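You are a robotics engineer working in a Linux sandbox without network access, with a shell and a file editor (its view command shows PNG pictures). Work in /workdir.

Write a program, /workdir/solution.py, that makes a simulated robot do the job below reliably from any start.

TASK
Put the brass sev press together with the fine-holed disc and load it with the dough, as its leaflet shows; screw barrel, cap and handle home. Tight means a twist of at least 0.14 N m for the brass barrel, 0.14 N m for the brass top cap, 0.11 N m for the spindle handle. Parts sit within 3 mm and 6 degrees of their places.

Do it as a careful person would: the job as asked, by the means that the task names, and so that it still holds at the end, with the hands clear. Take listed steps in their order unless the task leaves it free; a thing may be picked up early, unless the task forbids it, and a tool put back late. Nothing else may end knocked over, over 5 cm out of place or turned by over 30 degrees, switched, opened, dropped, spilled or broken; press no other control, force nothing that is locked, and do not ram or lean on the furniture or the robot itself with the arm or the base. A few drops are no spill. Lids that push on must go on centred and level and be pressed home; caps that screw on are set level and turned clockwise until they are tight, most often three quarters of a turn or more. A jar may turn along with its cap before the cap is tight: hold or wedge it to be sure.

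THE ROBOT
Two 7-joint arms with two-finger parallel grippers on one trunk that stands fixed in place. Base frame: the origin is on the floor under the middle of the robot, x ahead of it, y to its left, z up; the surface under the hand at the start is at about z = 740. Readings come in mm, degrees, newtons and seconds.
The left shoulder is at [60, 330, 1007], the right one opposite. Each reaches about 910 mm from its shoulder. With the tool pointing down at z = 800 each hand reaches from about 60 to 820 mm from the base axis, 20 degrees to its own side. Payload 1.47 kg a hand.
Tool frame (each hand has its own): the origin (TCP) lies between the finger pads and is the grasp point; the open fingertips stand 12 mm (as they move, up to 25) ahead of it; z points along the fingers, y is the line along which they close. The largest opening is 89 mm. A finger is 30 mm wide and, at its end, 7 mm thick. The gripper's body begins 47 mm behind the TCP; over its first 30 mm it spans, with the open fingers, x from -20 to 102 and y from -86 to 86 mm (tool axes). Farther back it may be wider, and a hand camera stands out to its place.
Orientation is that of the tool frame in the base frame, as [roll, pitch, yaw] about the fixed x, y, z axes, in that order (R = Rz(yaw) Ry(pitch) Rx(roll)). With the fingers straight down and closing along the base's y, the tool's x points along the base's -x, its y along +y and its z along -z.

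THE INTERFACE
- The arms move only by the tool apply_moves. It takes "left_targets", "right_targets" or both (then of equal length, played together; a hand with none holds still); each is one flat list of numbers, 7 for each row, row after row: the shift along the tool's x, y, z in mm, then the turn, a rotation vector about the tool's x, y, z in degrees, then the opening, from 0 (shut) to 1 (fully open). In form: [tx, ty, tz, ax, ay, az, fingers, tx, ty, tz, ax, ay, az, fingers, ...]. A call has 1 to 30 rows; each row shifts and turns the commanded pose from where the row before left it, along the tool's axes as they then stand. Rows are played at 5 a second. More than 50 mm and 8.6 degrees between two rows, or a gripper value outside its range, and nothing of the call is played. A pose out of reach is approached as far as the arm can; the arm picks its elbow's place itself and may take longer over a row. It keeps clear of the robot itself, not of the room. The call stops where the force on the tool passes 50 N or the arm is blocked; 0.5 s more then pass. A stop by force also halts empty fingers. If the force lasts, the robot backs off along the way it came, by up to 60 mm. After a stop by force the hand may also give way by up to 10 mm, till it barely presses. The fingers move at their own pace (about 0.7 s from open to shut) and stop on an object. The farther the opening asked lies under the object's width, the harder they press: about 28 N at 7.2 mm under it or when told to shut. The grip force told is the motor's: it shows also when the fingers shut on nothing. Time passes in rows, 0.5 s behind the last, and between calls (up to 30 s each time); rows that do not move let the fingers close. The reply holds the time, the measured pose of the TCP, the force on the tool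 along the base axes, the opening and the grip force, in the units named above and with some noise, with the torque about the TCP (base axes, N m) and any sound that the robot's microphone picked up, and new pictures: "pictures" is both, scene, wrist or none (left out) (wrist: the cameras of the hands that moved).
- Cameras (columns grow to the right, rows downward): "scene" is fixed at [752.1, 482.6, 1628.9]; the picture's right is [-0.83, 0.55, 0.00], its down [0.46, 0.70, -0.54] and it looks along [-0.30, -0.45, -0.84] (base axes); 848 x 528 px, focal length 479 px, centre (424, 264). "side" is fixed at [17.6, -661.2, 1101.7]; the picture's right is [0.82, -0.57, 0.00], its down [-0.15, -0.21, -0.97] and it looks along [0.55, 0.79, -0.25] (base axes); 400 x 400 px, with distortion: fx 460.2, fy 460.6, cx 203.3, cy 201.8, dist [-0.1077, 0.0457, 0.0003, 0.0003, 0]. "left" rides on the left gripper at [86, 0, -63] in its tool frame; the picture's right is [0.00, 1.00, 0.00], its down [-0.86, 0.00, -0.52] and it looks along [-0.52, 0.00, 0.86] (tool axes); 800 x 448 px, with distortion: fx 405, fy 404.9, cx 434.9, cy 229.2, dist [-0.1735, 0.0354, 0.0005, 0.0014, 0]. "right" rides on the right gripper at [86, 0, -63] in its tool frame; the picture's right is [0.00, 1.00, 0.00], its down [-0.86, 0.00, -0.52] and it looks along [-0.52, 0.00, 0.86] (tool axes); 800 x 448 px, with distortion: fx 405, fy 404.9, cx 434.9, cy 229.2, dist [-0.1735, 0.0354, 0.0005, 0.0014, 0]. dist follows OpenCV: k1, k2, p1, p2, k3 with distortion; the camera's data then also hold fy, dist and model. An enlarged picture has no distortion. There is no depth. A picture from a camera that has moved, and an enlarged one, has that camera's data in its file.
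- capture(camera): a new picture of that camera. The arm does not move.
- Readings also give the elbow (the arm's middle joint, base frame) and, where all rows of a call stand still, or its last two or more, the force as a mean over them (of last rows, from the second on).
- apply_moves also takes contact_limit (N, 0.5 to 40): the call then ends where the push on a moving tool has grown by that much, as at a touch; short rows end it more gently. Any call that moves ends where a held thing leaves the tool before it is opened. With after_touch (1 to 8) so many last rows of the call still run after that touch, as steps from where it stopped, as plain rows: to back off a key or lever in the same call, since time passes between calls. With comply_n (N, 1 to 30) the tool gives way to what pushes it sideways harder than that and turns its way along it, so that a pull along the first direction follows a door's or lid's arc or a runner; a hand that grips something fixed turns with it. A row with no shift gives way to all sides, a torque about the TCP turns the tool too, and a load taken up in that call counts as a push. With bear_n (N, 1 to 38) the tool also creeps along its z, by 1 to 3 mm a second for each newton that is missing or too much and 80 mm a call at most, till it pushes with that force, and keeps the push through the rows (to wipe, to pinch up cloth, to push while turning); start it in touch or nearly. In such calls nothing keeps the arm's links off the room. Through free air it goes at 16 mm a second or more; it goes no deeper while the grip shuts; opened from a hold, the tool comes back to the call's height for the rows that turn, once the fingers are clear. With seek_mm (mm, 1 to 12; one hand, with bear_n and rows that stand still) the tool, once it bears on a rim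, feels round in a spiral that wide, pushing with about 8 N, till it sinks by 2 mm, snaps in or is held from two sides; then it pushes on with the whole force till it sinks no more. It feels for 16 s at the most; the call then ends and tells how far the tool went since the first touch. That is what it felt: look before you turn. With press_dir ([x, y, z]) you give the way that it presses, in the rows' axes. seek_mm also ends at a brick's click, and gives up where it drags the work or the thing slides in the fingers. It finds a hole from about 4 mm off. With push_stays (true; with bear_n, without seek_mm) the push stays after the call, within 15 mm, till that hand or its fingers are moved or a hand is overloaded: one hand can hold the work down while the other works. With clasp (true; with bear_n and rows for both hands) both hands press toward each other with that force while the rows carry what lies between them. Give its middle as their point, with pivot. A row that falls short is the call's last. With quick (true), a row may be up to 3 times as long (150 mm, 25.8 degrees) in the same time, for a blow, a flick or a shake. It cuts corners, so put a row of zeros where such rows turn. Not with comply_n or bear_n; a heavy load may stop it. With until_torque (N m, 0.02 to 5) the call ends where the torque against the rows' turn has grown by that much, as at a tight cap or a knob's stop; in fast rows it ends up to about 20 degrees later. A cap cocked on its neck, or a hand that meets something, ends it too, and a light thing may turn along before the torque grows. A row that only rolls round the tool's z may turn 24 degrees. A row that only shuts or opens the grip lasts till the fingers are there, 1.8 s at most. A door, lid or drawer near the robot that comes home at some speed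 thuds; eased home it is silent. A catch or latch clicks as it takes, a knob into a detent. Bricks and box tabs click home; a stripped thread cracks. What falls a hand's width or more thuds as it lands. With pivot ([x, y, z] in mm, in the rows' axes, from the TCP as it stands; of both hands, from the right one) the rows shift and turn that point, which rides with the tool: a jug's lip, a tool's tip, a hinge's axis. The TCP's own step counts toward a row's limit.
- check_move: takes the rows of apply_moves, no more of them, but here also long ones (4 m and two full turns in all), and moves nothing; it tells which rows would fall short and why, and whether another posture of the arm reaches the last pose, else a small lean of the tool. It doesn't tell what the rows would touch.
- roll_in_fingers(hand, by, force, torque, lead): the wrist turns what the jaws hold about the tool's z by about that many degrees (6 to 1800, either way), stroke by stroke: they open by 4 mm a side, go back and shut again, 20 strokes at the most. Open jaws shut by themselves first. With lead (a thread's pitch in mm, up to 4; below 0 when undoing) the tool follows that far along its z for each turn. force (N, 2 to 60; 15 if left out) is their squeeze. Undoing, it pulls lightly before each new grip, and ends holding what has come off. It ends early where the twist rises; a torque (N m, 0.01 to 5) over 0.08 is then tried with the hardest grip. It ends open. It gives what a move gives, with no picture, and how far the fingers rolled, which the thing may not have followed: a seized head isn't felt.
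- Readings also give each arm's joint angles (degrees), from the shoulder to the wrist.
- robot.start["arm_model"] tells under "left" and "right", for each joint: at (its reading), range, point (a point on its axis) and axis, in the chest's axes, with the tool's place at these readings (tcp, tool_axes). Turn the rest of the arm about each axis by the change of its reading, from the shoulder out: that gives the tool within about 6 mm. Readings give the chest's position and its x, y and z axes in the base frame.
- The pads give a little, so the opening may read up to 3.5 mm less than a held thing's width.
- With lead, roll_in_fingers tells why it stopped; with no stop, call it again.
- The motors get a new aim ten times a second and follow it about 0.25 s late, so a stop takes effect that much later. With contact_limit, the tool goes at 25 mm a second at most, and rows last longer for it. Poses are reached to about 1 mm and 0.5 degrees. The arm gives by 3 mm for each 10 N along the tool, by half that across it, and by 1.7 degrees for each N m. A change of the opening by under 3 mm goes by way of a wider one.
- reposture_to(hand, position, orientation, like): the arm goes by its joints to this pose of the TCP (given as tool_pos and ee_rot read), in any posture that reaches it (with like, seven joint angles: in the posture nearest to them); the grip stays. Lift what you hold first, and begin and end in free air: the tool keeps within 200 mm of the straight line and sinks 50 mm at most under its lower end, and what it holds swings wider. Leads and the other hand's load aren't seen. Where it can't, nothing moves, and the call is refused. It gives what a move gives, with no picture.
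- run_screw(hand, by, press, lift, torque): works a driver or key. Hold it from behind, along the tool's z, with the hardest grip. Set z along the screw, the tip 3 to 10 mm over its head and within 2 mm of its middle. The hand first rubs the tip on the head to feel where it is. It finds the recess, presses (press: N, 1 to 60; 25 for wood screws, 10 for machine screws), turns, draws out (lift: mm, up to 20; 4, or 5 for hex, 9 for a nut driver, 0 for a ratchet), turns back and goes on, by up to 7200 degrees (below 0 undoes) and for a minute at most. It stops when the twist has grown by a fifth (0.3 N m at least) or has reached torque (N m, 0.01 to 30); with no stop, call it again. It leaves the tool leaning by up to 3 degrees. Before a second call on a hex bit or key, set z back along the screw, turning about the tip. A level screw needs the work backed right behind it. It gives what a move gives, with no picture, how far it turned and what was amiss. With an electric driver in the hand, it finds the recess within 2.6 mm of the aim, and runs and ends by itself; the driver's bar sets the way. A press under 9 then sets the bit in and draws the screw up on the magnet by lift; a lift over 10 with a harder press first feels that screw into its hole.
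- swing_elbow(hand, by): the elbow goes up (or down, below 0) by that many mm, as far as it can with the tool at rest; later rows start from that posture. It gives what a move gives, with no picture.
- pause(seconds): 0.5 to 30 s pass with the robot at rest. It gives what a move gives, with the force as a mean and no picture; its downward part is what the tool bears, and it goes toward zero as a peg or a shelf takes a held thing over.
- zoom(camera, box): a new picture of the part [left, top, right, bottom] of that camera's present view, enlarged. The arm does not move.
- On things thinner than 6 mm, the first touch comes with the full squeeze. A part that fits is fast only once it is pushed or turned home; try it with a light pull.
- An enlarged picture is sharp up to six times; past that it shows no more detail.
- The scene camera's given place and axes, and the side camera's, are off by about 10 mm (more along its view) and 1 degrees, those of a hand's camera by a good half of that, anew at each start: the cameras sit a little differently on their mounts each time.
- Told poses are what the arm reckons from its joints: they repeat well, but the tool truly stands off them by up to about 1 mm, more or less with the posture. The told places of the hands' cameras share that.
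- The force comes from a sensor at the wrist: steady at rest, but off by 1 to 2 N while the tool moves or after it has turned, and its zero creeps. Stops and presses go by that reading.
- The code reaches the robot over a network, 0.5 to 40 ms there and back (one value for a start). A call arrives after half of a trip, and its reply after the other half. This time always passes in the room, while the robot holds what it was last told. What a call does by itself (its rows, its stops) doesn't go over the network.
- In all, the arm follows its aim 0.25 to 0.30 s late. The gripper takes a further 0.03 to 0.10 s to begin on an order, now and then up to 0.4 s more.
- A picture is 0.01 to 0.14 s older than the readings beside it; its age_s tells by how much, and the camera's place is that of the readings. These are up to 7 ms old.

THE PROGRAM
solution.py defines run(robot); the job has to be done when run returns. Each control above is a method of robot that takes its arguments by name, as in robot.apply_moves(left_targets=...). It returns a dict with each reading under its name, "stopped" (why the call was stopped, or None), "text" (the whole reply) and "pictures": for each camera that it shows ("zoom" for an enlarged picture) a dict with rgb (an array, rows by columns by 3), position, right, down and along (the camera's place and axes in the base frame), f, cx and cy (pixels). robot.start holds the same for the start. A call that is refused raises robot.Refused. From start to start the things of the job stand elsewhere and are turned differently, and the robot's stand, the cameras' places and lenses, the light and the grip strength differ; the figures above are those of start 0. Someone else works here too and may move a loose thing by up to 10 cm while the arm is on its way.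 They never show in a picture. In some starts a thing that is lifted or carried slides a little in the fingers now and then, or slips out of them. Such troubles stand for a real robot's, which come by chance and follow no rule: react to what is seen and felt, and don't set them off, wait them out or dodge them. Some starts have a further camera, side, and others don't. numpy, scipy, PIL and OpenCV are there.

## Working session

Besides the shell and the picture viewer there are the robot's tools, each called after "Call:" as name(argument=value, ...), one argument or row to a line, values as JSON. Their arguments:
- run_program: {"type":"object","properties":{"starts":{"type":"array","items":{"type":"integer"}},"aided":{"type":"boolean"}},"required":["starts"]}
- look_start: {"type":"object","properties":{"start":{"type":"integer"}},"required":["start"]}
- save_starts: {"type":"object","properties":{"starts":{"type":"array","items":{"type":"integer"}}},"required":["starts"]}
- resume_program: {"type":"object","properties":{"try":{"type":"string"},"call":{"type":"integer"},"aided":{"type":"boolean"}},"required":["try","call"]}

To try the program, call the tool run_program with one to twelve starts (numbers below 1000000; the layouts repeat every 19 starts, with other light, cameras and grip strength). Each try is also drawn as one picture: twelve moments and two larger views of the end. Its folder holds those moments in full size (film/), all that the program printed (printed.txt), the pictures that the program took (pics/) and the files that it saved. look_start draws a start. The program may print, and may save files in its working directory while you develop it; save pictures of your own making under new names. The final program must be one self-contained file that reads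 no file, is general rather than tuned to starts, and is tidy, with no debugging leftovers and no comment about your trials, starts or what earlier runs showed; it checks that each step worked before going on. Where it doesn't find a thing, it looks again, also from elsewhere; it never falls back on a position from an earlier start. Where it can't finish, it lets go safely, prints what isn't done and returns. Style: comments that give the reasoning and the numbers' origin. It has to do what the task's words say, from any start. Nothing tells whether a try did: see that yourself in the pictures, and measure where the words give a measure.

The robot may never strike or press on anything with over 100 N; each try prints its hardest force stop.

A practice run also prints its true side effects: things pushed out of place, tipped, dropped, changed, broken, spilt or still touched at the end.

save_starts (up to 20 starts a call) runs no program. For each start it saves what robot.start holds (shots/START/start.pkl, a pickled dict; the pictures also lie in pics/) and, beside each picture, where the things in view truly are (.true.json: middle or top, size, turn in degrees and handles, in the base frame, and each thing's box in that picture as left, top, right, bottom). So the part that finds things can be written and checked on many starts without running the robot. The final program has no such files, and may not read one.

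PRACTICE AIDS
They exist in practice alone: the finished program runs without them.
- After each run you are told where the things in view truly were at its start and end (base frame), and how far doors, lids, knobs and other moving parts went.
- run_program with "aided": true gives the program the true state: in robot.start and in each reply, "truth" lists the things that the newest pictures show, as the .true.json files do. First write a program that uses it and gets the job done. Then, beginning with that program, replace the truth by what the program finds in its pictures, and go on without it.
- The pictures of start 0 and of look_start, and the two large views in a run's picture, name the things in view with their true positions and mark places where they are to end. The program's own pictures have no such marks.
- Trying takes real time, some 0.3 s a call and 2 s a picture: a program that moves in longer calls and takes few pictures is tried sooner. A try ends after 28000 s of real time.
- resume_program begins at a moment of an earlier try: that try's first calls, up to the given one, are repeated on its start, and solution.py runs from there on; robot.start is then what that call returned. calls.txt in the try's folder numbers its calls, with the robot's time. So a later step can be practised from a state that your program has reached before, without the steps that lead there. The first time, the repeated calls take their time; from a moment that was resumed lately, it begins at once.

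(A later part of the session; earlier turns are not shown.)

```bash
cd /workdir && cat build.sh && cat src/a_head.py src/b1_shapes.py src/b2_vision.py
```

```text
cd /workdir; cat src/a_head.py src/b*.py src/c_arm.py src/d_bench.py src/e_job.py "$@" > solution.py; python -c "import solution"; wc -l solution.py
"""Puts the brass sev press together and loads it with the dough.

The leaflet's order is: foot ring, fine-holed disc, barrel, dough, piston, cap,
spindle handle. The press is built where its foot ring stands.

Every part is a turned shape, so it is found by fitting that shape's outline to
the edges in a hand camera's picture. The fits leave as little as half a
millimetre of room, so each camera is first calibrated on the foot ring, and a
held part and its seat are measured in one picture just before they meet.

The ring stands loose. It is kept from turning along by pressing the press onto
the wooden block while a part is screwed in.
"""

from collections import namedtuple

import cv2
import numpy as np
from scipy.optimize import least_squares
from scipy.spatial.transform import Rotation

UP = np.array([0.0, 0.0, 1.0])
LEVEL = np.array([1.0, 1.0, 0.0])
FULL_OPENING = 89.0

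# The table's height is the stated one; the board on it is 10 mm thick, and the
# wooden block under the foot ring another 14 mm.
TABLE_TOP = 740.0
BOARD_TOP = TABLE_TOP + 10.0
BLOCK_TOP = BOARD_TOP + 14.0


class Trouble(Exception):
    """A step did not go as planned; the message says what was seen or felt."""


def unit(v):
    v = np.asarray(v, float)
    return v / np.maximum(np.linalg.norm(v, axis=-1, keepdims=True), 1e-9)


def wrap(degrees):
    return (degrees + 180.0) % 360.0 - 180.0


def azimuth(v):
    return float(np.degrees(np.arctan2(v[1], v[0])))


def level_direction(degrees):
    return np.array([np.cos(np.radians(degrees)), np.sin(np.radians(degrees)), 0.0])


def at_height(point, height):
    return np.array([point[0], point[1], height])


def angle_between(a, b):
    return float(np.degrees(np.arccos(np.clip(unit(a) @ unit(b), -1.0, 1.0))))


def swing(a, b):
    """The smallest rotation that takes direction a to direction b."""
    return Rotation.from_rotvec(unit(np.cross(a, b)) * angle_between(a, b), degrees=True).as_matrix()


def leaning(toward, degrees):
    """The upward direction, leant by so many degrees toward an azimuth."""
    return UP * np.cos(np.radians(degrees)) + level_direction(toward) * np.sin(np.radians(degrees))


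def tool_axes(camera_azimuth, back=UP):
    """Tool axes (columns) with the fingers pointing against `back`, the camera toward an azimuth."""
    x = level_direction(camera_azimuth)
    return swing(UP, back) @ np.column_stack([x, np.cross(x, UP), -UP])


def tip_reach(opening):
    """How far the fingertips stand ahead of the TCP.

    The fingers ride on 55 mm parallel links, which gives the stated 12 mm when
    they are open and 25 mm when they are nearly shut.
    """
    return float(np.sqrt(55.0 ** 2 - (opening / 2 - 9.0) ** 2) - 30.0)



# ----------------------------------------------------------------------------
# The parts' shapes
# ----------------------------------------------------------------------------

class Lathe:
    """A body of revolution, from its profile of (radius, height) points, outer wall upward.

    `faint` lists the corners that show no clear edge, such as those of a small
    chamfer. With `across_at` the body lies along x at that height, like a T-bar.
    """

    SPACING = 2.5   # mm between the points sampled on an edge
    CELLS = 10      # cells per mm in the map of the cross-section

    def __init__(self, profile, faint=(), across_at=None):
        self.profile = np.array(profile, float)
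        self.axes = np.eye(3) if across_at is None else swing(UP, level_direction(0))
        self.origin = UP * (across_at or 0.0)
        self.corner = np.array([-1.0, self.profile[:, 1].min() - 1.0])
        cells = np.round((self.profile - self.corner) * self.CELLS).astype(np.int32)
        cells[self.profile[:, 0] == 0, 0] = 0
        section = cv2.fillPoly(np.zeros(cells.max(0)[::-1] + self.CELLS, np.uint8), [cells], 1)
        # Shaved by 0.3 mm so that a body doesn't hide its own outline.
        self.section = cv2.erode(section, np.ones((7, 7), np.uint8)) > 0
        points, tangents = [], []
        for index, (radius, height) in enumerate(self.profile):
            if radius and index not in faint:
                angles = np.linspace(0, 2 * np.pi, int(2 * np.pi * radius / self.SPACING) + 12, endpoint=False)
                outward = np.column_stack([np.cos(angles), np.sin(angles), 0 * angles])
                points.append(outward * radius + UP * height)
                tangents.append(np.cross(UP, outward))
        self.circles = points, tangents

    def outline(self, eye):
        """Points and tangents on the circular edges and on the silhouette, as seen from an eye."""
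        eye = (eye - self.origin) @ self.axes
        points, tangents = map(list, self.circles)
        for (radius, low), (_, high) in zip(self.profile, self.profile[1:]):
            if high - low > 4.0 and np.hypot(*eye[:2]) > radius:
                heights = np.arange(low + 1.0, high - 0.9, self.SPACING)
                spread = np.degrees(np.arccos(radius / np.hypot(*eye[:2])))
                for side in (-spread, spread):
                    points.append(level_direction(azimuth(eye) + side) * radius + np.outer(heights, UP))
                    tangents.append(np.tile(UP, (len(heights), 1)))
        return np.vstack(points) @ self.axes.T + self.origin, np.vstack(tangents) @ self.axes.T

    def contains(self, points):
        local = (points - self.origin) @ self.axes
        rows, columns = self.section.shape
        column = np.clip((np.hypot(local[..., 0], local[..., 1]) - self.corner[0]) * self.CELLS, 0, columns - 1)
        row = np.clip((local[..., 2] - self.corner[1]) * self.CELLS, 0, rows - 1)
        return self.section[row.astype(int), column.astype(int)]


# Sizes in mm, as measured on the parts. Each stands on height 0, the way up that
# the leaflet shows.
SHAPES = {
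    "ring": [Lathe([(18, 0), (29.55, 0), (29.55, 22), (26.7, 22), (26.7, 20.8), (25.5, 20.8), (25.5, 8), (18, 8)],
                   faint=[4])],
    "disc": [Lathe([(0, 0), (24.55, 0), (24.55, 1.5), (0, 1.5)])],
    "barrel": [Lathe([(22.3, 0), (25.1, 0), (25.1, 75), (27.75, 75), (27.75, 78.9), (25.1, 78.9),
                      (25.1, 93.8), (22.3, 93.8)], faint=[0, 2])],
    "dough": [Lathe([(0, 0), (16.1, 0), (19.85, 4.3), (19.85, 55.7), (16.1, 60), (0, 60)])],
    "piston": [Lathe([(0, 0), (21.8, 0), (21.8, 6.1), (7.1, 6.1), (7.1, 23.4), (6.1, 24.4), (0, 24.4)])],
    "cap": [Lathe([(25.5, 0), (29.55, 0), (29.55, 16), (11.1, 16), (11.1, 25), (10.05, 26), (6.3, 26),
                   (5.4, 25), (5.4, 12), (25.5, 12)])],
    "handle": [Lathe([(0, 0), (5, 0), (5, 84), (8, 84), (8, 102.2), (6.05, 104.3), (0, 104.3)]),
               Lathe([(0, -33.5), (6.5, -33.5), (6.5, 33.5), (0, 33.5)], across_at=95.0)],
    "stand": [Lathe([(6.8, 0), (22.1, 0), (22.1, 30), (6.8, 30)], faint=[0])],
}


class Part:
    """A part at a pose: `foot` is the middle of its underside, the third of its axes points to its top."""

    def __init__(self, name, foot, axes=np.eye(3)):
        self.name = name
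        self.foot = np.array(foot, float)
        self.axes = axes
        self.bodies = SHAPES[name]
        self.radius, self.height = self.bodies[0].profile.max(0)
        self.support = 0.0      # the share of its outline that a picture bore out

    @property
    def up(self):
        return self.axes[:, 2]

    @property
    def tilt(self):
        return angle_between(self.up, UP)

    @property
    def middle(self):
        return self.at(self.height / 2)

    @property
    def top(self):
        return self.at(self.height)

    def at(self, height):
        return self.foot + self.up * height

    def skeleton(self):
        """Points on all its circular edges."""
        return np.vstack([body.outline(body.origin)[0] for body in self.bodies]) @ self.axes.T + self.foot

    def rested(self, level):
        """A copy whose lowest point lies at that height."""
        return self.moved(UP * (level - self.skeleton()[:, 2].min()))

    def moved(self, shift, turn=(0, 0, 0)):
        """A copy that is shifted, and turned about its middle by a rotation vector."""
        axes = Rotation.from_rotvec(turn, degrees=True).as_matrix() @ self.axes
        return Part(self.name, self.middle + shift - axes[:, 2] * self.height / 2, axes)

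    def contains(self, points):
        local = (points - self.foot) @ self.axes
        return np.any([body.contains(local) for body in self.bodies], axis=0)

    def outline(self, view, others=()):
        """Points and tangents of the edges that a view should show."""
        outlines = [body.outline((view.position - self.foot) @ self.axes) for body in self.bodies]
        points, tangents = (np.vstack(items) @ self.axes.T for items in zip(*outlines))
        points += self.foot
        seen = view.shows(points)
        points, tangents = points[seen], tangents[seen]
        # Walks along each line of sight in steps finer than the thinnest wall.
        sight = points[:, None] + unit(view.position - points)[:, None] * np.arange(1.0, 130.0, 2.0)[:, None]
        seen = ~np.any([part.contains(sight).any(1) for part in (self, *others)], axis=0)
        return points[seen], tangents[seen]


# ----------------------------------------------------------------------------
# Seeing
# ----------------------------------------------------------------------------

def sample(image, pixels):
    """An image's values at a two-dimensional array of pixel positions; zero outside it."""
    return cv2.remap(image, pixels.astype(np.float32), None, cv2.INTER_LINEAR)


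def gradients(rgb, blur):
    """The colour's slopes along columns and rows, as multiples of the picture's grain."""
    # Shaded brass is as dark as the board, so hue has to count for more than brightness.
    colour = cv2.cvtColor(rgb.astype(np.float32) / 255, cv2.COLOR_RGB2Lab) * np.float32([1.0, 1.0, 1.5])
    colour = cv2.GaussianBlur(colour, (0, 0), blur)
    across, down = (cv2.Sobel(colour, cv2.CV_32F, *order, scale=1 / 8) for order in ((1, 0), (0, 1)))
    grain = np.median(np.sqrt((across ** 2 + down ** 2).sum(2))) + np.float32(0.08)
    return across / grain, down / grain


class View:
    """A picture together with the camera that took it."""

    def __init__(self, picture, arm=None):
        self.rgb = np.ascontiguousarray(picture["rgb"])
        self.focal = np.array([picture["f"], picture.get("fy") or picture["f"]])
        self.centre = np.array([picture["cx"], picture["cy"]]) - 0.5
        self.distortion = np.array(picture.get("dist", np.zeros(5)), float)
        self.position = np.array(picture["position"], float)
        self.axes = np.column_stack([picture[key] for key in ("right", "down", "along")])
        self.told = self.position, self.axes
        self.tool = arm and (arm.position, arm.axes, arm.width)
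        self.slopes = gradients(self.rgb, 1.0)
        self.edge_maps = {}
        if arm:
            self.set_mount(arm.mount)

    def set_mount(self, mount):
        axes = self.tool[1]
        self.position = self.told[0] + axes @ mount[:3]
        self.axes = Rotation.from_rotvec(axes @ mount[3:], degrees=True).as_matrix() @ self.told[1]

    def project(self, points):
        local = (points - self.position) @ self.axes
        depth = np.maximum(local[..., 2], 1.0)
        x, y = local[..., 0] / depth, local[..., 1] / depth
        if self.distortion.any():
            k1, k2, p1, p2, k3 = self.distortion
            square = np.minimum(x * x + y * y, 3.0)
            gain = 1 + square * (k1 + square * (k2 + square * k3)) + 2 * (p1 * y + p2 * x)
            x, y = x * gain + p2 * square, y * gain + p1 * square
        return np.stack([x, y], axis=-1) * self.focal + self.centre

    def scale(self, point):
        """Pixels per mm at a point."""
        return self.focal[0] / np.linalg.norm(point - self.position)

    def shows(self, points):
        """Which points lie inside the picture and not behind the hand's own fingers."""
        pixels = self.project(points)
        seen = np.all((pixels > 4) & (pixels < np.array(self.rgb.shape[1::-1]) - 5), axis=-1)
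        if self.tool:
            position, axes, width = self.tool
            eye, local = (self.position - position) @ axes, (points - position) @ axes
            # Slices through the fingers, which taper to their tips: x, and how far short of the tip they end.
            for x, short in ((17.0, 22.0), (12.0, 7.0), (8.0, -1.0), (0.0, -1.0), (-8.0, -1.0), (-17.0, 22.0)):
                share = (eye[0] - x) / np.maximum(eye[0] - local[..., :1], 1e-6)
                crossing = eye + share * (local - eye)
                behind_tip = tip_reach(width) - crossing[..., 2]
                outside = np.abs(crossing[..., 1]) - width / 2
                thickness = np.interp(behind_tip, (17.0, 18.0, 38.0, 42.0), (8.5, 14.0, 15.0, 40.0))
                seen &= ~((share[..., 0] < 1) & (behind_tip > short) & (outside > -1.0) & (outside < thickness))
        return seen

    def normals(self, points, tangents):
        along = unit(self.project(points + 0.1 * tangents) - self.project(points))
        return along[:, ::-1] * [-1.0, 1.0]

    def edge_map(self, shrink):
        """For each pixel of the shrunk picture, the cosine and sine of twice its edge's angle, faded if weak."""
        if shrink not in self.edge_maps:
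            small = cv2.resize(self.rgb, None, fx=1 / shrink, fy=1 / shrink, interpolation=cv2.INTER_AREA)
            across, down = gradients(small, 0.6)
            xx, yy, xy = (across ** 2).sum(2), (down ** 2).sum(2), (across * down).sum(2)
            self.edge_maps[shrink] = np.dstack([xx - yy, 2 * xy]) / (xx + yy + 4.0 ** 2)[..., None]
        return self.edge_maps[shrink]


def grid(reach, step, directions=np.eye(3)[:2]):
    """Shifts that fill a square (or cube) along the given directions."""
    steps = np.arange(-int(reach / step), int(reach / step) + 1) * step
    return np.stack(np.meshgrid(*[steps] * len(directions)), -1).reshape(-1, len(directions)) @ directions


def edge_scores(view, part, shifts, others=()):
    """How well the picture's edges run along a part's outline (-1 to 1), for each shift of the part."""
    points, tangents = part.outline(view, others)
    if len(points) < 15:
        return np.zeros(len(shifts))
    x, y = view.normals(points, tangents).T
    # About 1.5 pixels a mm: an edge is then felt from a mm or two away.
    shrink = max(1, round(view.scale(part.middle) / 1.5))
    pixels = (view.project(points + shifts[:, None]) + 0.5) / shrink - 0.5
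    return (sample(view.edge_map(shrink), pixels) * np.column_stack([x * x - y * y, 2 * x * y])).sum(2).mean(1)


def slide(view, part, shifts, others=()):
    """The part at whichever of the shifts fits the picture best."""
    scores = edge_scores(view, part, shifts, others)
    part = part.moved(shifts[scores.argmax()])
    part.support = scores.max()
    return part


def sight_grid(view, part, reach, depth):
    """Shifts of a part across the line of sight and, more coarsely, along it."""
    along = grid(depth, 2.5, unit([view.position - part.middle]))
    return (grid(reach, 1.0)[:, None] + along).reshape(-1, 3)


class EdgeMatch:
    """The edges that a view shows within some mm of a part's outline."""

    def __init__(self, view, part, reach, others=()):
        points, tangents = part.outline(view, others)
        self.view = view
        self.scale = view.scale(part.middle)
        self.support = 0.0
        self.local, self.pixels, self.normals = np.zeros((0, 3)), np.zeros((0, 2)), np.zeros((0, 2))
        if len(points) < 15:
            return
        pixels, normals = view.project(points), view.normals(points, tangents)
        shares = np.linspace(-1, 1, 41)
        offsets = shares * max(reach * self.scale, 1.2)
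        across, down = (sample(slope, pixels[:, None] + normals[:, None] * offsets[:, None]) for slope in view.slopes)
        x, y = normals.T[:, :, None, None]
        strength = np.linalg.norm(across * x + down * y, axis=2)
        sideways = np.linalg.norm(across * y - down * x, axis=2)
        # An edge is a peak well above the grain that runs the outline's way; near ones are preferred.
        peaks = (strength > 2.0) & (strength > 2.0 * sideways)
        peaks[:, 1:-1] &= (strength[:, 1:-1] >= strength[:, :-2]) & (strength[:, 1:-1] > strength[:, 2:])
        peaks[:, [0, -1]] = False
        best = np.argmax(peaks * strength / (strength + 4.0) * (1 - 0.6 * shares ** 2), axis=1)
        found = peaks.any(1)
        self.support = float(found.mean())
        self.local = (points[found] - part.foot) @ part.axes
        self.pixels = (pixels + normals * offsets[best, None])[found]
        self.normals = normals[found]

    def misfit(self, part):
        """How far the outline of the part, so placed, lies off each edge, in mm."""
        pixels = self.view.project(self.local @ part.axes.T + part.foot)
        return ((pixels - self.pixels) * self.normals).sum(1) / self.scale


def softened(misfit, reach):
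    """Misfits in units of about 0.3 mm, flattened so that stray edges barely pull."""
    knee = reach / 3
    return np.sign(misfit) * np.sqrt(np.log1p((misfit / knee) ** 2)) * knee / 0.3


def fit(views, guess, leeway, others=(), reaches=(2.0, 1.2, 0.7, 0.5)):
    """Moves a part onto the edges in some views.

    `leeway` is how far off the guess may well be: mm along x, y, z, degrees about them.
    """
    def placed(change):
        return guess.moved(*np.split(change * leeway, 2))

    def residuals(change):
        part = placed(change)
        return np.concatenate([softened(match.misfit(part), reach) for match in matches] + [change])

    change = np.zeros(6)
    for reach in reaches:
        matches = [EdgeMatch(view, placed(change), reach, others) for view in views]
        change = least_squares(residuals, change, method="lm", max_nfev=50).x
    part = placed(change)
    part.support = np.mean([EdgeMatch(view, part, reaches[-1], others).support for view in views])
    return part


def fit_mount(matches, ring):
    """How a hand's camera truly sits, from the ring's edges as seen from several poses.

    Returns the mount, the ring (whose height is taken as known) and the worst view's misfit in mm.
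    """
    def misfits(change):
        for match in matches:
            match.view.set_mount(change[:6] * leeway)
        return [match.misfit(ring.moved([*change[6:], 0.0])) for match in matches]

    # The stated error of a hand camera's mount. All edges of a view share the arm's
    # own error, so together they count for no more than a few measurements.
    leeway = np.repeat([6.0, 0.6], 3)
    change = least_squares(lambda change: np.append(np.concatenate(misfits(change)) / 1.2, change[:6]),
                           np.zeros(8), method="lm").x
    worst = max(np.median(np.abs(misfit)) for misfit in misfits(change))
    return change[:6] * leeway, ring.moved([*change[6:], 0.0]), worst
```

```bash
cd /workdir && cat src/b3_search.py src/c_arm.py
```

```text
# ----------------------------------------------------------------------------
# Finding things in a picture
# ----------------------------------------------------------------------------

def warmth(view):
    """How much redder than the blue board each pixel is: the table 0.25, wood 0.5, brass and dough 0.7."""
    colour = cv2.GaussianBlur(view.rgb.astype(np.float32), (0, 0), 1.5)
    red_for_blue = (colour[..., 0] - colour[..., 2]) / (colour[..., 0] + colour[..., 2] + 20.0)
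    return red_for_blue - np.percentile(red_for_blue, 1.0)


class Board:
    """The blue board on which the parts are laid out, pieced together from wide views."""

    CELL = 5.0

    def __init__(self):
        x, y = np.meshgrid(np.arange(100.0, 950.0, self.CELL), np.arange(-700.0, 700.0, self.CELL))
        self.cells = np.dstack([x, y, np.full_like(x, BOARD_TOP)])
        self.blue = np.zeros(x.shape, np.uint8)
        # Until the board is seen, it may be anywhere in front of the robot.
        self.middle = self.cells.mean((0, 1))
        self.sides = np.eye(3)[:2]
        self.half_size = (self.cells[-1, -1] - self.middle)[:2]

    def add(self, view):
        seen = view.shows(self.cells)
        values = sample(warmth(view), view.project(self.cells))
        # Where the board is out of view, nothing stands out as blue from the rest.
        if not seen.any() or np.percentile(values[seen], 75) < 0.2:
            return
        self.blue |= cv2.morphologyEx(np.uint8(seen & (values < 0.11)), cv2.MORPH_OPEN, np.ones((5, 5)))
        count, labels, stats, _ = cv2.connectedComponentsWithStats(self.blue)
        if count > 1:
            areas = stats[1:, cv2.CC_STAT_AREA]
            patches = np.isin(labels, 1 + np.flatnonzero(areas > 0.1 * areas.max()))
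            middle, size, turn = cv2.minAreaRect(np.float32(self.cells[patches][:, :2]))
            self.middle = np.array([*middle, BOARD_TOP])
            self.sides = np.array([level_direction(turn), level_direction(turn + 90)])
            self.half_size = np.array(size) / 2

    def extent(self, direction):
        """How far the board reaches from its middle in a direction."""
        return float(np.abs(self.sides @ direction) @ self.half_size)

    def outside(self, points):
        """How far points lie beyond the board's edge; negative on the board."""
        return (np.abs((points - self.middle) @ self.sides.T) - self.half_size).max(-1)


def spots_in(view, board, height, margin, known=()):
    """Places at some height, about 25 mm apart, where a view shows something that isn't yet accounted for."""
    points = board.cells[::2, ::2] + UP * (height - BOARD_TOP)
    warm = warmth(view)
    striking = np.float32((warm > 0.45) | (view.rgb.min(2) > 235))    # coloured, or white with glare
    not_blue = np.float32(warm > 0.17)
    for part in known:
        hull = cv2.convexHull(np.int32(view.project(part.skeleton())))
        for mask in (striking, not_blue):
            cv2.fillConvexPoly(mask, hull, 0.0)
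    pixels, outside = view.project(points), board.outside(points)
    weight = cv2.blur(sample(striking, pixels) + sample(not_blue, pixels) * (outside < -20.0), (3, 3))
    weight *= view.shows(points) & (outside < margin)
    spots = []
    while weight.max() > 0.3:
        spots.append(points[np.unravel_index(weight.argmax(), weight.shape)])
        weight[np.linalg.norm(points - spots[-1], axis=2) < 25.0] = 0.0
    return spots


def attitudes(tilts, step):
    """Axes that are tilted by the given angles toward all sides, about `step` degrees apart.

    Their x stays level, as the bar of a handle does that lies on the table.
    """
    return [Rotation.from_euler("xz", (tilt, side), degrees=True).as_matrix()
            for tilt in tilts
            for side in np.linspace(0, 360, int(360 * np.sin(np.radians(tilt)) / step) + 1, endpoint=False)]


def best_guesses(view, name, level, spots, poses, count):
    """The few places and poses at which a wide view looks most like a part resting at some level."""
    guesses = []
    for axes in poses:
        part = Part(name, UP * level, axes).rested(level)
        guesses += [slide(view, part.moved((spot - part.middle) * LEVEL), grid(18.0, 2.0)) for spot in spots]
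    for guess in guesses:
        guess.support *= view.shows(guess.skeleton()[::4]).mean()
    best = []
    for guess in sorted(guesses, key=lambda guess: -guess.support):
        if guess.support > 0.4 and all(np.linalg.norm(guess.top - other.top) > 20.0 for other in best):
            best.append(guess)
    return best[:count]


def recognise(view, guess, reach, lean=0.0, others=()):
    """A part's pose in a close view, from a guess that may be off by `reach` mm and `lean` degrees."""
    turns = attitudes(np.arange(0.0, lean + 1.0, 10.0), 12.0)
    guesses = [guess.moved(0, guess.axes @ np.degrees(np.cross(UP, axes[:, 2]))) for axes in turns]
    if guess.name == "handle" and reach > 5.0:
        guesses += [guess.moved(0, guess.up * spin) for spin in range(-85, 95, 5)]
    part = max((slide(view, each, grid(reach, 1.25), others) for each in guesses), key=lambda each: each.support)
    part = slide(view, part, sight_grid(view, part, 4.0, min(reach, 16.0)), others)
    return fit([view], part, np.array([3.0, 3.0, 3.0, 4.0, 4.0, 4.0]), others, (2.5, 2.0, 1.2, 0.7, 0.5))


def count_holes(view, disc):
    """The number of small holes in a disc."""
    face = grid(20.0, 0.2, disc.axes.T[:2]).reshape(201, 201, 3) + disc.top
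    grey = sample(cv2.cvtColor(view.rgb, cv2.COLOR_RGB2GRAY).astype(np.float32), view.project(face))
    steel = cv2.morphologyEx(grey, cv2.MORPH_CLOSE, np.ones((19, 19)))
    stats = cv2.connectedComponentsWithStats(np.uint8(cv2.blur(grey, (3, 3)) < 0.8 * steel))[2][1:]
    sizes = stats[:, [cv2.CC_STAT_WIDTH, cv2.CC_STAT_HEIGHT]] * 0.2
    return int(np.all((sizes > 0.9) & (sizes < 4.0), axis=1).sum())


def find_in_press(view, home, press):
    """A part as it sits in or on the press, anywhere from its home up to the mouth; None if it isn't there."""
    best = None
    for rise in np.arange(0.0, press[-1].top[2] - home.foot[2] + 6.0, 3.0):
        guess = slide(view, home.moved(UP * rise), grid(3.0, 0.75), press)
        if best is None or guess.support > best.support + 0.05:
            best = guess
    part = fit([view], best, np.array([2.0, 2.0, 2.0, 3.0, 3.0, 3.0]), press)
    if part.support < 0.5 or (part.name == "disc" and count_holes(view, part) < 15):
        return None
    return part

# ----------------------------------------------------------------------------
# Moving
# ----------------------------------------------------------------------------

class Rig:
    """The robot together with its newest readings."""

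    def __init__(self, robot):
        self.robot = robot
        self.readings = robot.start

    def call(self, control, **arguments):
        try:
            reply = getattr(self.robot, control)(**arguments)
        except self.robot.Refused as refusal:
            raise Trouble(f"{control} was refused: {refusal}") from refusal
        if "left_tool_pos" in reply:
            self.readings = reply
        return reply


class Arm:
    """One arm, driven by poses in the base frame.

    Its "heading" is the azimuth of the hand camera, counted from the line that
    runs from the shoulder to the hand. With the tool pointing down this is close
    to the angle of joint 7, so turning from one heading to another never runs
    that joint into its end.
    """

    def __init__(self, rig, side):
        start = rig.robot.start
        model = start["arm_model"][side]
        self.rig = rig
        self.side = side
        self.sign = 1.0 if side == "left" else -1.0
        self.shoulder = np.array(start["chest position"]) + np.array(model["point"][0]) @ start["chest axes"]
        self.wrist_sign = -np.sign(np.dot(model["axis"][6], model["tool_axes"][2]))
        self.opening = FULL_OPENING     # as last asked for
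        self.bearing_down = False
        self.mount = np.zeros(6)        # how the camera sits off its told place: mm, degrees
        self.first_view = View(start["pictures"][side], self)

    def reading(self, name):
        return np.array(self.rig.readings[f"{self.side}_{name}"], float)

    @property
    def position(self):
        return self.reading("tool_pos")

    @property
    def axes(self):
        return Rotation.from_euler("xyz", self.reading("ee_rot"), degrees=True).as_matrix()

    @property
    def back(self):
        """The direction from the fingertips to the wrist."""
        return -self.axes[:, 2]

    @property
    def width(self):
        return float(self.reading("grip_width"))

    @property
    def wrist(self):
        """Joint 7, counted anticlockwise as seen from above."""
        return float(self.wrist_sign * self.reading("joint angles")[6])

    @property
    def heading(self):
        camera = azimuth(swing(self.back, UP) @ self.axes[:, 0])
        return self.wrist + wrap(camera - self.bearing(self.position) - self.wrist)

    def bearing(self, position):
        return azimuth(position - self.shoulder)

    def row(self, shift=(0, 0, 0), turn=(0, 0, 0)):
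        return [*shift, *turn, self.opening / FULL_OPENING]

    def play(self, rows, **options):
        """Plays rows, 30 to a call. Returns why they were stopped, or None."""
        for first in range(0, len(rows), 30):
            flat = [float(value) for row in rows[first:first + 30] for value in row]
            stopped = self.rig.call("apply_moves", **{f"{self.side}_targets": flat}, **options)["stopped"]
            if stopped:
                return stopped
        return None

    def rows_to(self, position, heading=None, back=UP, speed=150.0, eased=True):
        """Rows along the straight line to a pose. Without a heading the tool keeps its yaw."""
        here, axes = self.position, self.axes
        start, start_back = here, -axes[:, 2]
        start_yaw = self.heading + self.bearing(here)
        turn = 0.0 if heading is None else heading + self.bearing(position) - start_yaw
        # Five rows a second; easing makes the middle ones 1.5 times the mean, so
        # 5.5 degrees a row stays under the limit of 8.6.
        count = int(max(np.linalg.norm(position - here) / (speed / 5),
                        (abs(turn) + angle_between(start_back, back)) / 5.5)) + 1
        rows = []
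        for share in np.arange(1, count + 1) / count:
            if eased:
                share = share * share * (3 - 2 * share)
            point = start + share * (position - start)
            turned = tool_axes(start_yaw + share * turn, start_back + share * (back - start_back))
            rows.append(self.row(axes.T @ (point - here),
                                 Rotation.from_matrix(axes.T @ turned).as_rotvec(degrees=True)))
            here, axes = point, turned
        return rows

    def reaches(self, position, back=UP):
        """Whether a pose is within reach.

        By the arm's model, the two long links add up to 649 mm, and the wrist lies
        247 mm behind the TCP and 76 mm beside the tool's axis.
        """
        out = position + back * 247.0 - self.shoulder
        along = out @ back
        return 170.0 < np.hypot(along, np.linalg.norm(out - back * along) - 76.0) < 645.0

    def move(self, position, heading=None, back=UP, speed=150.0):
        """A move through free air. A second pass makes up for a start in touch with something."""
        for _ in range(2):
            stopped = self.play(self.rows_to(position, heading, back, speed))
            if stopped:
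                raise Trouble(stopped)
            if np.linalg.norm(self.position - position) < 2.0:
                return
        if np.linalg.norm(self.position - position) > 5.0:
            raise Trouble(f"the {self.side} hand fell short of {np.round(position)}")

    def feel_to(self, position, back=UP, speed=25.0, limit=4.0):
        """A slow move that ends at the first touch. Returns whether it touched."""
        stopped = self.play(self.rows_to(position, None, back, speed, eased=False), contact_limit=limit)
        if stopped and "as was asked" not in stopped:
            raise Trouble(stopped)
        return bool(stopped)

    def settle_at(self, position, back=UP):
        """Arrives within about 0.35 mm sideways.

        The joints stick and slip, so each arrival is some 0.4 mm off and a tiny step
        does nothing. Each correction therefore rides on a hop of 3 mm.
        """
        self.feel_to(position, back)
        for _ in range(5):
            error = (position - self.position) * LEVEL
            if np.linalg.norm(error) < 0.35:
                break
            stopped = self.play([self.row(self.axes.T @ step) for step in (0.7 * error + 3 * UP, -3 * UP)])
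            if stopped:
                raise Trouble(stopped)

    def rise(self, height):
        """Straight up until the TCP is at least that high."""
        if self.position[2] < height - 2.0:
            self.move(at_height(self.position, height), back=self.back, speed=100.0)

    def grip(self, opening):
        self.opening = float(np.clip(opening, 0.0, FULL_OPENING))
        self.play([self.row()] * 2)

    def holds(self, width):
        """Whether the fingers have stopped on a thing that wide; the pads give up to 3.5 mm."""
        return self.width > self.opening + 1.5 and -3.5 < self.width - width < 2.5

    def roll(self, clockwise):
        """Turns the hand quickly about its own axis, in free air."""
        count = int(abs(clockwise) / 22.0) + 1
        stopped = self.play([self.row(turn=(0, 0, clockwise / count))] * count + [self.row()])
        if stopped:
            raise Trouble(stopped)

    def bear(self, rows, force, **options):
        """Plays rows while pushing straight down with a force. The push stays afterwards.

        Under load the arm gives way mostly by pivoting at the shoulder. Its aim has
        to creep along that arc, or the push would also shove the work outward.
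        """
        out = self.position - self.shoulder
        arc = unit(level_direction(azimuth(out)) * out[2] - UP * np.hypot(out[0], out[1]))
        self.bearing_down = True
        return self.play(rows, bear_n=force, press_dir=(self.axes.T @ arc).tolist(), push_stays=True, **options)

    def ease(self):
        """Takes a lasting push back; opened under it, the hand would plunge."""
        if self.bearing_down:
            self.bear([self.row()] * 6, 1.5)
            self.bearing_down = False

    def twist(self, centre, clockwise, force, step=8.4, **options):
        """Turns about the vertical through a point while bearing down. Returns whether the torque ended it."""
        if not self.bearing_down:
            self.bear([self.row()] * 4, force)
        count = int(clockwise / step) + 1
        turn = self.axes.T @ -UP * clockwise / count
        # Gives way to the sideways force, by the stated 0.15 mm a newton, lest the work be dragged.
        give = self.axes.T @ (0.15 * self.reading("force") * LEVEL)
        pivot = self.axes.T @ ((centre - self.position) * LEVEL)
        rows = [self.row(give, turn)] + [self.row(turn=turn)] * (count - 1)
        stopped = self.bear(rows, force, pivot=pivot.tolist(), **options)
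        if stopped and "torque grew" not in stopped:
            raise Trouble(stopped)
        return bool(stopped)

    def look(self):
        return View(self.rig.call("capture", camera=self.side)["pictures"][self.side], self)

    def zoom(self, part, margin, *more):
        """An enlarged view of a part and any more points, with so many mm to spare all round."""
        # The camera rides on the tool, so the start's view serves to place the box.
        camera = self.first_view
        camera.set_mount(self.mount)
        points = (np.vstack([part.skeleton(), *more]) - self.position) @ self.axes
        points = points @ camera.tool[1].T + camera.tool[0]
        pixels, spare = camera.project(points), margin * camera.scale(points.mean(0))
        box = np.clip([pixels.min(0) - spare, pixels.max(0) + spare], 0, camera.rgb.shape[1::-1]).astype(int)
        if np.any(box[1] - box[0] < 16):
            return self.look()
        return View(self.rig.call("zoom", camera=self.side, box=box.ravel().tolist())["pictures"]["zoom"], self)


def clearance(position, axes, opening, points):
    """How far the gripper, at a pose and on its way there along its z, stays from some points."""
    local = (points - position) @ axes
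    local[:, 1] = np.abs(local[:, 1])
    boxes = np.array([((-15, opening / 2, -20), (15, opening / 2 + 14, tip_reach(opening))),     # finger
                      ((-20, -50, -50), (20, opening / 2 + 42, -18)),                           # its links
                      ((-22, -50, -80), (22, 86, -47)),                                         # body
                      ((-50, -50, -300), (50, 55, -80)),                                        # wrist
                      ((0, -50, -300), (104, 30, -45))])                                        # camera
    beyond = np.maximum(boxes[:, :1] - local, local - boxes[:, 1:])
    return float(np.min(np.linalg.norm(np.maximum(beyond, 0), axis=2) + np.minimum(beyond.max(2), 0)))
```

```bash
cd /workdir && cat src/d_bench.py
```

```text
# ----------------------------------------------------------------------------
# Knowing where things are
# ----------------------------------------------------------------------------

STEPS = ("disc", "barrel", "dough", "piston", "cap", "handle")

# The height of each part's foot over the ring's foot in the finished press.
HOME = {"ring": 0.0, "disc": 8.0, "barrel": 10.8, "dough": 9.5, "piston": 69.3, "cap": 94.0, "handle": 99.0}

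# The right shape finds edges along three quarters of its outline or more, a wrong one along about half.
SURE = 0.67

# With the TCP this high the fingertips pass 15 mm over the capped press and all loose things.
TRAVEL_HEIGHT = BLOCK_TOP + 160.0
# From here a hand's camera sees the whole depth of the board.
SURVEY_HEIGHT = BOARD_TOP + 280.0

# The tilts at which a part can come to rest: on the board's edge or the block's, on its side, upside down.
FALLEN_TILTS = {"disc": (15, 30), "barrel": (15, 75, 90, 105, 180), "dough": (20, 75, 90), "handle": (75, 88, 100),
                "piston": (20, 40, 90, 110, 130, 150, 180), "cap": (15, 30, 90, 155, 180)}


class Bench:
    """The two arms and what they have found out about the table."""

    def __init__(self, robot):
        self.rig = Rig(robot)
        self.arms = [Arm(self.rig, "right"), Arm(self.rig, "left")]
        self.arm = None         # the arm at work; the other one is parked
        self.board = Board()
        self.loose = {}         # the parts that lie about, by name
        self.others = []        # the spare discs and the handle's stand
        self.base = None        # the foot of the ring
        self.built = ["ring"]
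        self.in_hand = None     # the part that the working hand holds, in the tool's frame
        for picture in robot.start["pictures"].values():
            self.board.add(View(picture))

    def at_home(self, name):
        return Part(name, self.base + UP * HOME[name])

    def press(self):
        """The outer parts of the press as it now stands, from the bottom up."""
        if self.base is None:
            return []
        return [self.at_home(name) for name in self.built if name in ("ring", "barrel", "cap")]

    def things(self, but=None):
        """All that is known to stand on the table, but for the named loose part or the "press"."""
        loose = [part for name, part in self.loose.items() if name != but]
        return loose + self.others + (self.press() if but != "press" else [])

    def around(self, part):
        """The things that may hide some of a part from a camera."""
        return [thing for thing in self.things(part.name) if np.linalg.norm(thing.middle - part.middle) < 130.0]

    def obstacles(self, but=None):
        """Points on all the things, and on the leaflet that leans back from just beyond the board."""
        far = self.board.middle + level_direction(0) * (self.board.extent(level_direction(0)) + 25.0)
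        leaflet = far + leaning(0, 36) * 330.0 + grid(330.0, 15.0, np.array([leaning(0, 36), level_direction(90)]))
        return np.vstack([leaflet[leaflet[:, 2] < SURVEY_HEIGHT]] + [part.skeleton()[::2] for part in self.things(but)])

    def clearest_heading(self, position, opening, but=None, back=UP, near=0.0, headings=range(-120, 121, 10)):
        """The heading that keeps the gripper farthest from other things; 25 mm counts as far enough."""
        points = self.obstacles(but)
        return max(headings, key=lambda heading: -abs(heading - near) / 40 + min(25.0, clearance(
            position, tool_axes(heading + self.arm.bearing(position), back), opening, points)))

    def park(self, arm):
        """Takes an arm out of the other one's way, to the front of its own shoulder."""
        arm.rise(TRAVEL_HEIGHT)
        place = arm.shoulder + [300.0, arm.sign * 40.0 + 0.6 * self.board.middle[1], 0.0]
        arm.move(at_height(place, SURVEY_HEIGHT), arm.sign * 90)

    def use(self, arm):
        if arm is not self.arm:
            self.park(self.arms[arm is self.arms[0]])
            self.arm = arm

    def viewpoints(self, arm):
        """Places and headings from which an arm sees its half of the board; the first two cover all of it."""
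        end = self.board.extent(level_direction(90))
        for ahead, aside, camera in ((0, 90, 90), (0, end - 30, 90), (130, end - 110, 0), (130, 50, 0),
                                     (-30, end - 130, -90), (-30, 0, -90)):
            place = at_height(self.board.middle + [ahead, arm.sign * aside, 0], SURVEY_HEIGHT)
            places = (place + (arm.shoulder - place) * LEVEL * share for share in np.arange(0.0, 1.0, 0.03))
            place = next(place for place in places if arm.reaches(place))
            yield place, np.clip(wrap(arm.sign * camera - arm.bearing(place)), -120, 120)

    def view_from(self, arm, place, heading):
        self.use(arm)
        arm.rise(TRAVEL_HEIGHT)
        if self.in_hand is None:
            arm.opening = FULL_OPENING
        arm.move(place, heading)
        view = arm.look()
        self.board.add(view)
        return view

    def confirm(self, guess, reach, lean=0.0):
        """Looks closely at a supposed part. Returns its pose, or None if it isn't there."""
        view = self.arm.zoom(guess, reach + 6.0)
        part = recognise(view, guess, reach, lean, self.around(guess))
        if part.support < SURE or (part.name == "disc" and count_holes(view, part) < 15):
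            return None
        return part

    def find_press(self):
        """Finds the ring, or the press so far as it is built, anywhere on the board."""
        name = [name for name in self.built if name in ("ring", "barrel", "cap")][-1]
        level = BLOCK_TOP + HOME[name]
        self.base = None
        for viewpoint in self.viewpoints(self.arm):
            view = self.view_from(self.arm, *viewpoint)
            spots = spots_in(view, self.board, Part(name, UP * level).middle[2], 0.0)
            for guess in best_guesses(view, name, level, spots, [np.eye(3)], 3):
                part = self.confirm(guess, 16.0)
                if part:
                    self.base = part.foot - UP * HOME[name]
                    return
        raise Trouble(f"the {name} is nowhere to be seen")

    def calibrate(self):
        """Learns how the working hand's camera sits, and where the ring is.

        Turning the hand over the ring shows the camera's sideways error; views from
        two heights and off the middle show its tilt; a touch gives the true height.
        """
        arm, matches = self.arm, []

        def sight():
            ring = self.at_home("ring")
            view = arm.zoom(ring, 22.0)
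            seen = recognise(view, ring, 22.0)
            if seen.support > SURE:
                matches.append(EdgeMatch(view, seen, 0.6))
                mount, ring, misfit = fit_mount(matches, ring)
                if misfit > 1.0:
                    raise Trouble("the views of the ring don't agree")
                arm.mount, self.base = mount, ring.foot

        self.base[2] = min(BLOCK_TOP, BOARD_TOP, key=lambda level: abs(level - self.base[2]))
        aside = level_direction(arm.bearing(self.base)) * -55.0
        arm.move(self.base + aside + UP * 190.0, arm.sign * 90)
        for turn in (90, 90, 0, -90, -90):
            sight()
            if turn:
                arm.roll(arm.sign * turn)
            else:
                arm.move(at_height(self.base, BLOCK_TOP + 110.0))
        sight()
        if len(matches) < 4:
            raise Trouble("the ring is hard to make out")

        # Opened to 52 mm, the fingertips come down on the ring's rim.
        touch = self.at_home("ring").top + UP * tip_reach(52.0)
        arm.opening = 52.0
        arm.move(at_height(touch, BLOCK_TOP + 120.0), self.clearest_heading(touch, 52.0, "press", near=arm.heading))
        arm.feel_to(touch + UP * 4.0, limit=2.5)
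        touched = arm.feel_to(touch - UP * 4.0, speed=5.0, limit=2.5)
        height = arm.position[2] - tip_reach(arm.width) - self.at_home("ring").height
        if not touched or abs(height - self.base[2]) > 3.5:
            raise Trouble("the ring's rim wasn't felt where it was seen")
        self.base[2] = height
        sight()

    def scan(self, view, names, fallen=False):
        """Notes those of the named parts that a wide view from the working hand shows."""
        def search(poses_of, margin):
            guesses = []
            for name in names:
                if name not in self.loose and poses_of(name):
                    # The discs are laid out on pedestals about as high as the block.
                    level = BLOCK_TOP if name == "disc" and not fallen else BOARD_TOP
                    middle = Part(name, UP, poses_of(name)[-1]).rested(level).middle
                    spots = spots_in(view, self.board, middle[2], margin, self.things())
                    guesses += best_guesses(view, name, level, spots, poses_of(name), 3)
            for guess in sorted(guesses, key=lambda guess: -guess.support):
                taken = any(np.linalg.norm(guess.middle - thing.middle) < thing.radius for thing in self.things())
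                if guess.name not in self.loose and not taken:
                    self.note(guess)

        # Upright first: what is found so needn't be searched in all the other poses.
        search(lambda name: [] if name == "handle" else [np.eye(3)], 40.0)
        spins = [Rotation.from_euler("z", spin, degrees=True).as_matrix() for spin in range(0, 180, 10)]
        search({"handle": spins, "cap": attitudes([18], 14), "piston": attitudes([25], 18)}.get, 40.0)
        if fallen:
            for index in range(max(len(FALLEN_TILTS[name]) for name in names)):
                search(lambda name: attitudes(FALLEN_TILTS[name][index:index + 1], 10), 120.0)

    def note(self, guess):
        """Looks closely at a guess and, if it holds, remembers the part."""
        view = self.arm.zoom(guess, 14.0)
        in_stand = guess.name == "handle" and guess.tilt < 1.0
        stand = [Part("stand", guess.foot)] if in_stand else []
        part = recognise(view, guess, 16.0, 10.0, self.around(guess) + stand)
        if part.support < SURE or not TABLE_TOP - 10 < part.skeleton()[:, 2].min() < BLOCK_TOP + 30:
            return
        # The fine disc has 37 holes; the others have a star or two slots.
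        if part.name == "disc" and count_holes(view, part) < 15:
            self.others.append(part)
            return
        self.loose[part.name] = part
        if in_stand and not self.stand():
            self.others.append(Part("stand", part.foot))

    def stand(self):
        return next((thing for thing in self.others if thing.name == "stand"), None)

    def missing(self):
        return [name for name in STEPS if name not in self.built and name not in self.loose]

    def get_ready(self):
        """Calibrates each hand and has it look over its half of the board."""
        for arm in self.arms:
            self.use(arm)
            for attempt in range(4):
                try:
                    if attempt or self.base is None:
                        self.find_press()
                        # An uncalibrated camera can't tell the block from the board; the touch can.
                        self.base[2] = BOARD_TOP if attempt == 2 else BLOCK_TOP
                    self.calibrate()
                    break
                except Trouble as trouble:
                    print(f"Looking for the ring again: {trouble}")
            else:
                raise Trouble("the foot ring could not be measured")
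            for viewpoint in list(self.viewpoints(arm))[:2]:
                self.scan(self.view_from(arm, *viewpoint), self.missing())

    def search_for(self, name):
        """Looks for a part from where the hand is, and then from all the viewpoints."""
        self.scan(self.arm.look(), [name], fallen=True)
        arms = sorted(self.arms, key=lambda arm: arm is not self.arm)
        for first, last in ((0, 2), (2, None)):
            for arm in arms:
                for viewpoint in list(self.viewpoints(arm))[first:last]:
                    if name in self.loose:
                        return
                    view = self.view_from(arm, *viewpoint)
                    self.scan(view, self.missing())
                    self.scan(view, [name], fallen=True)
        if name not in self.loose:
            raise Trouble(f"the {name} is nowhere to be seen")
```

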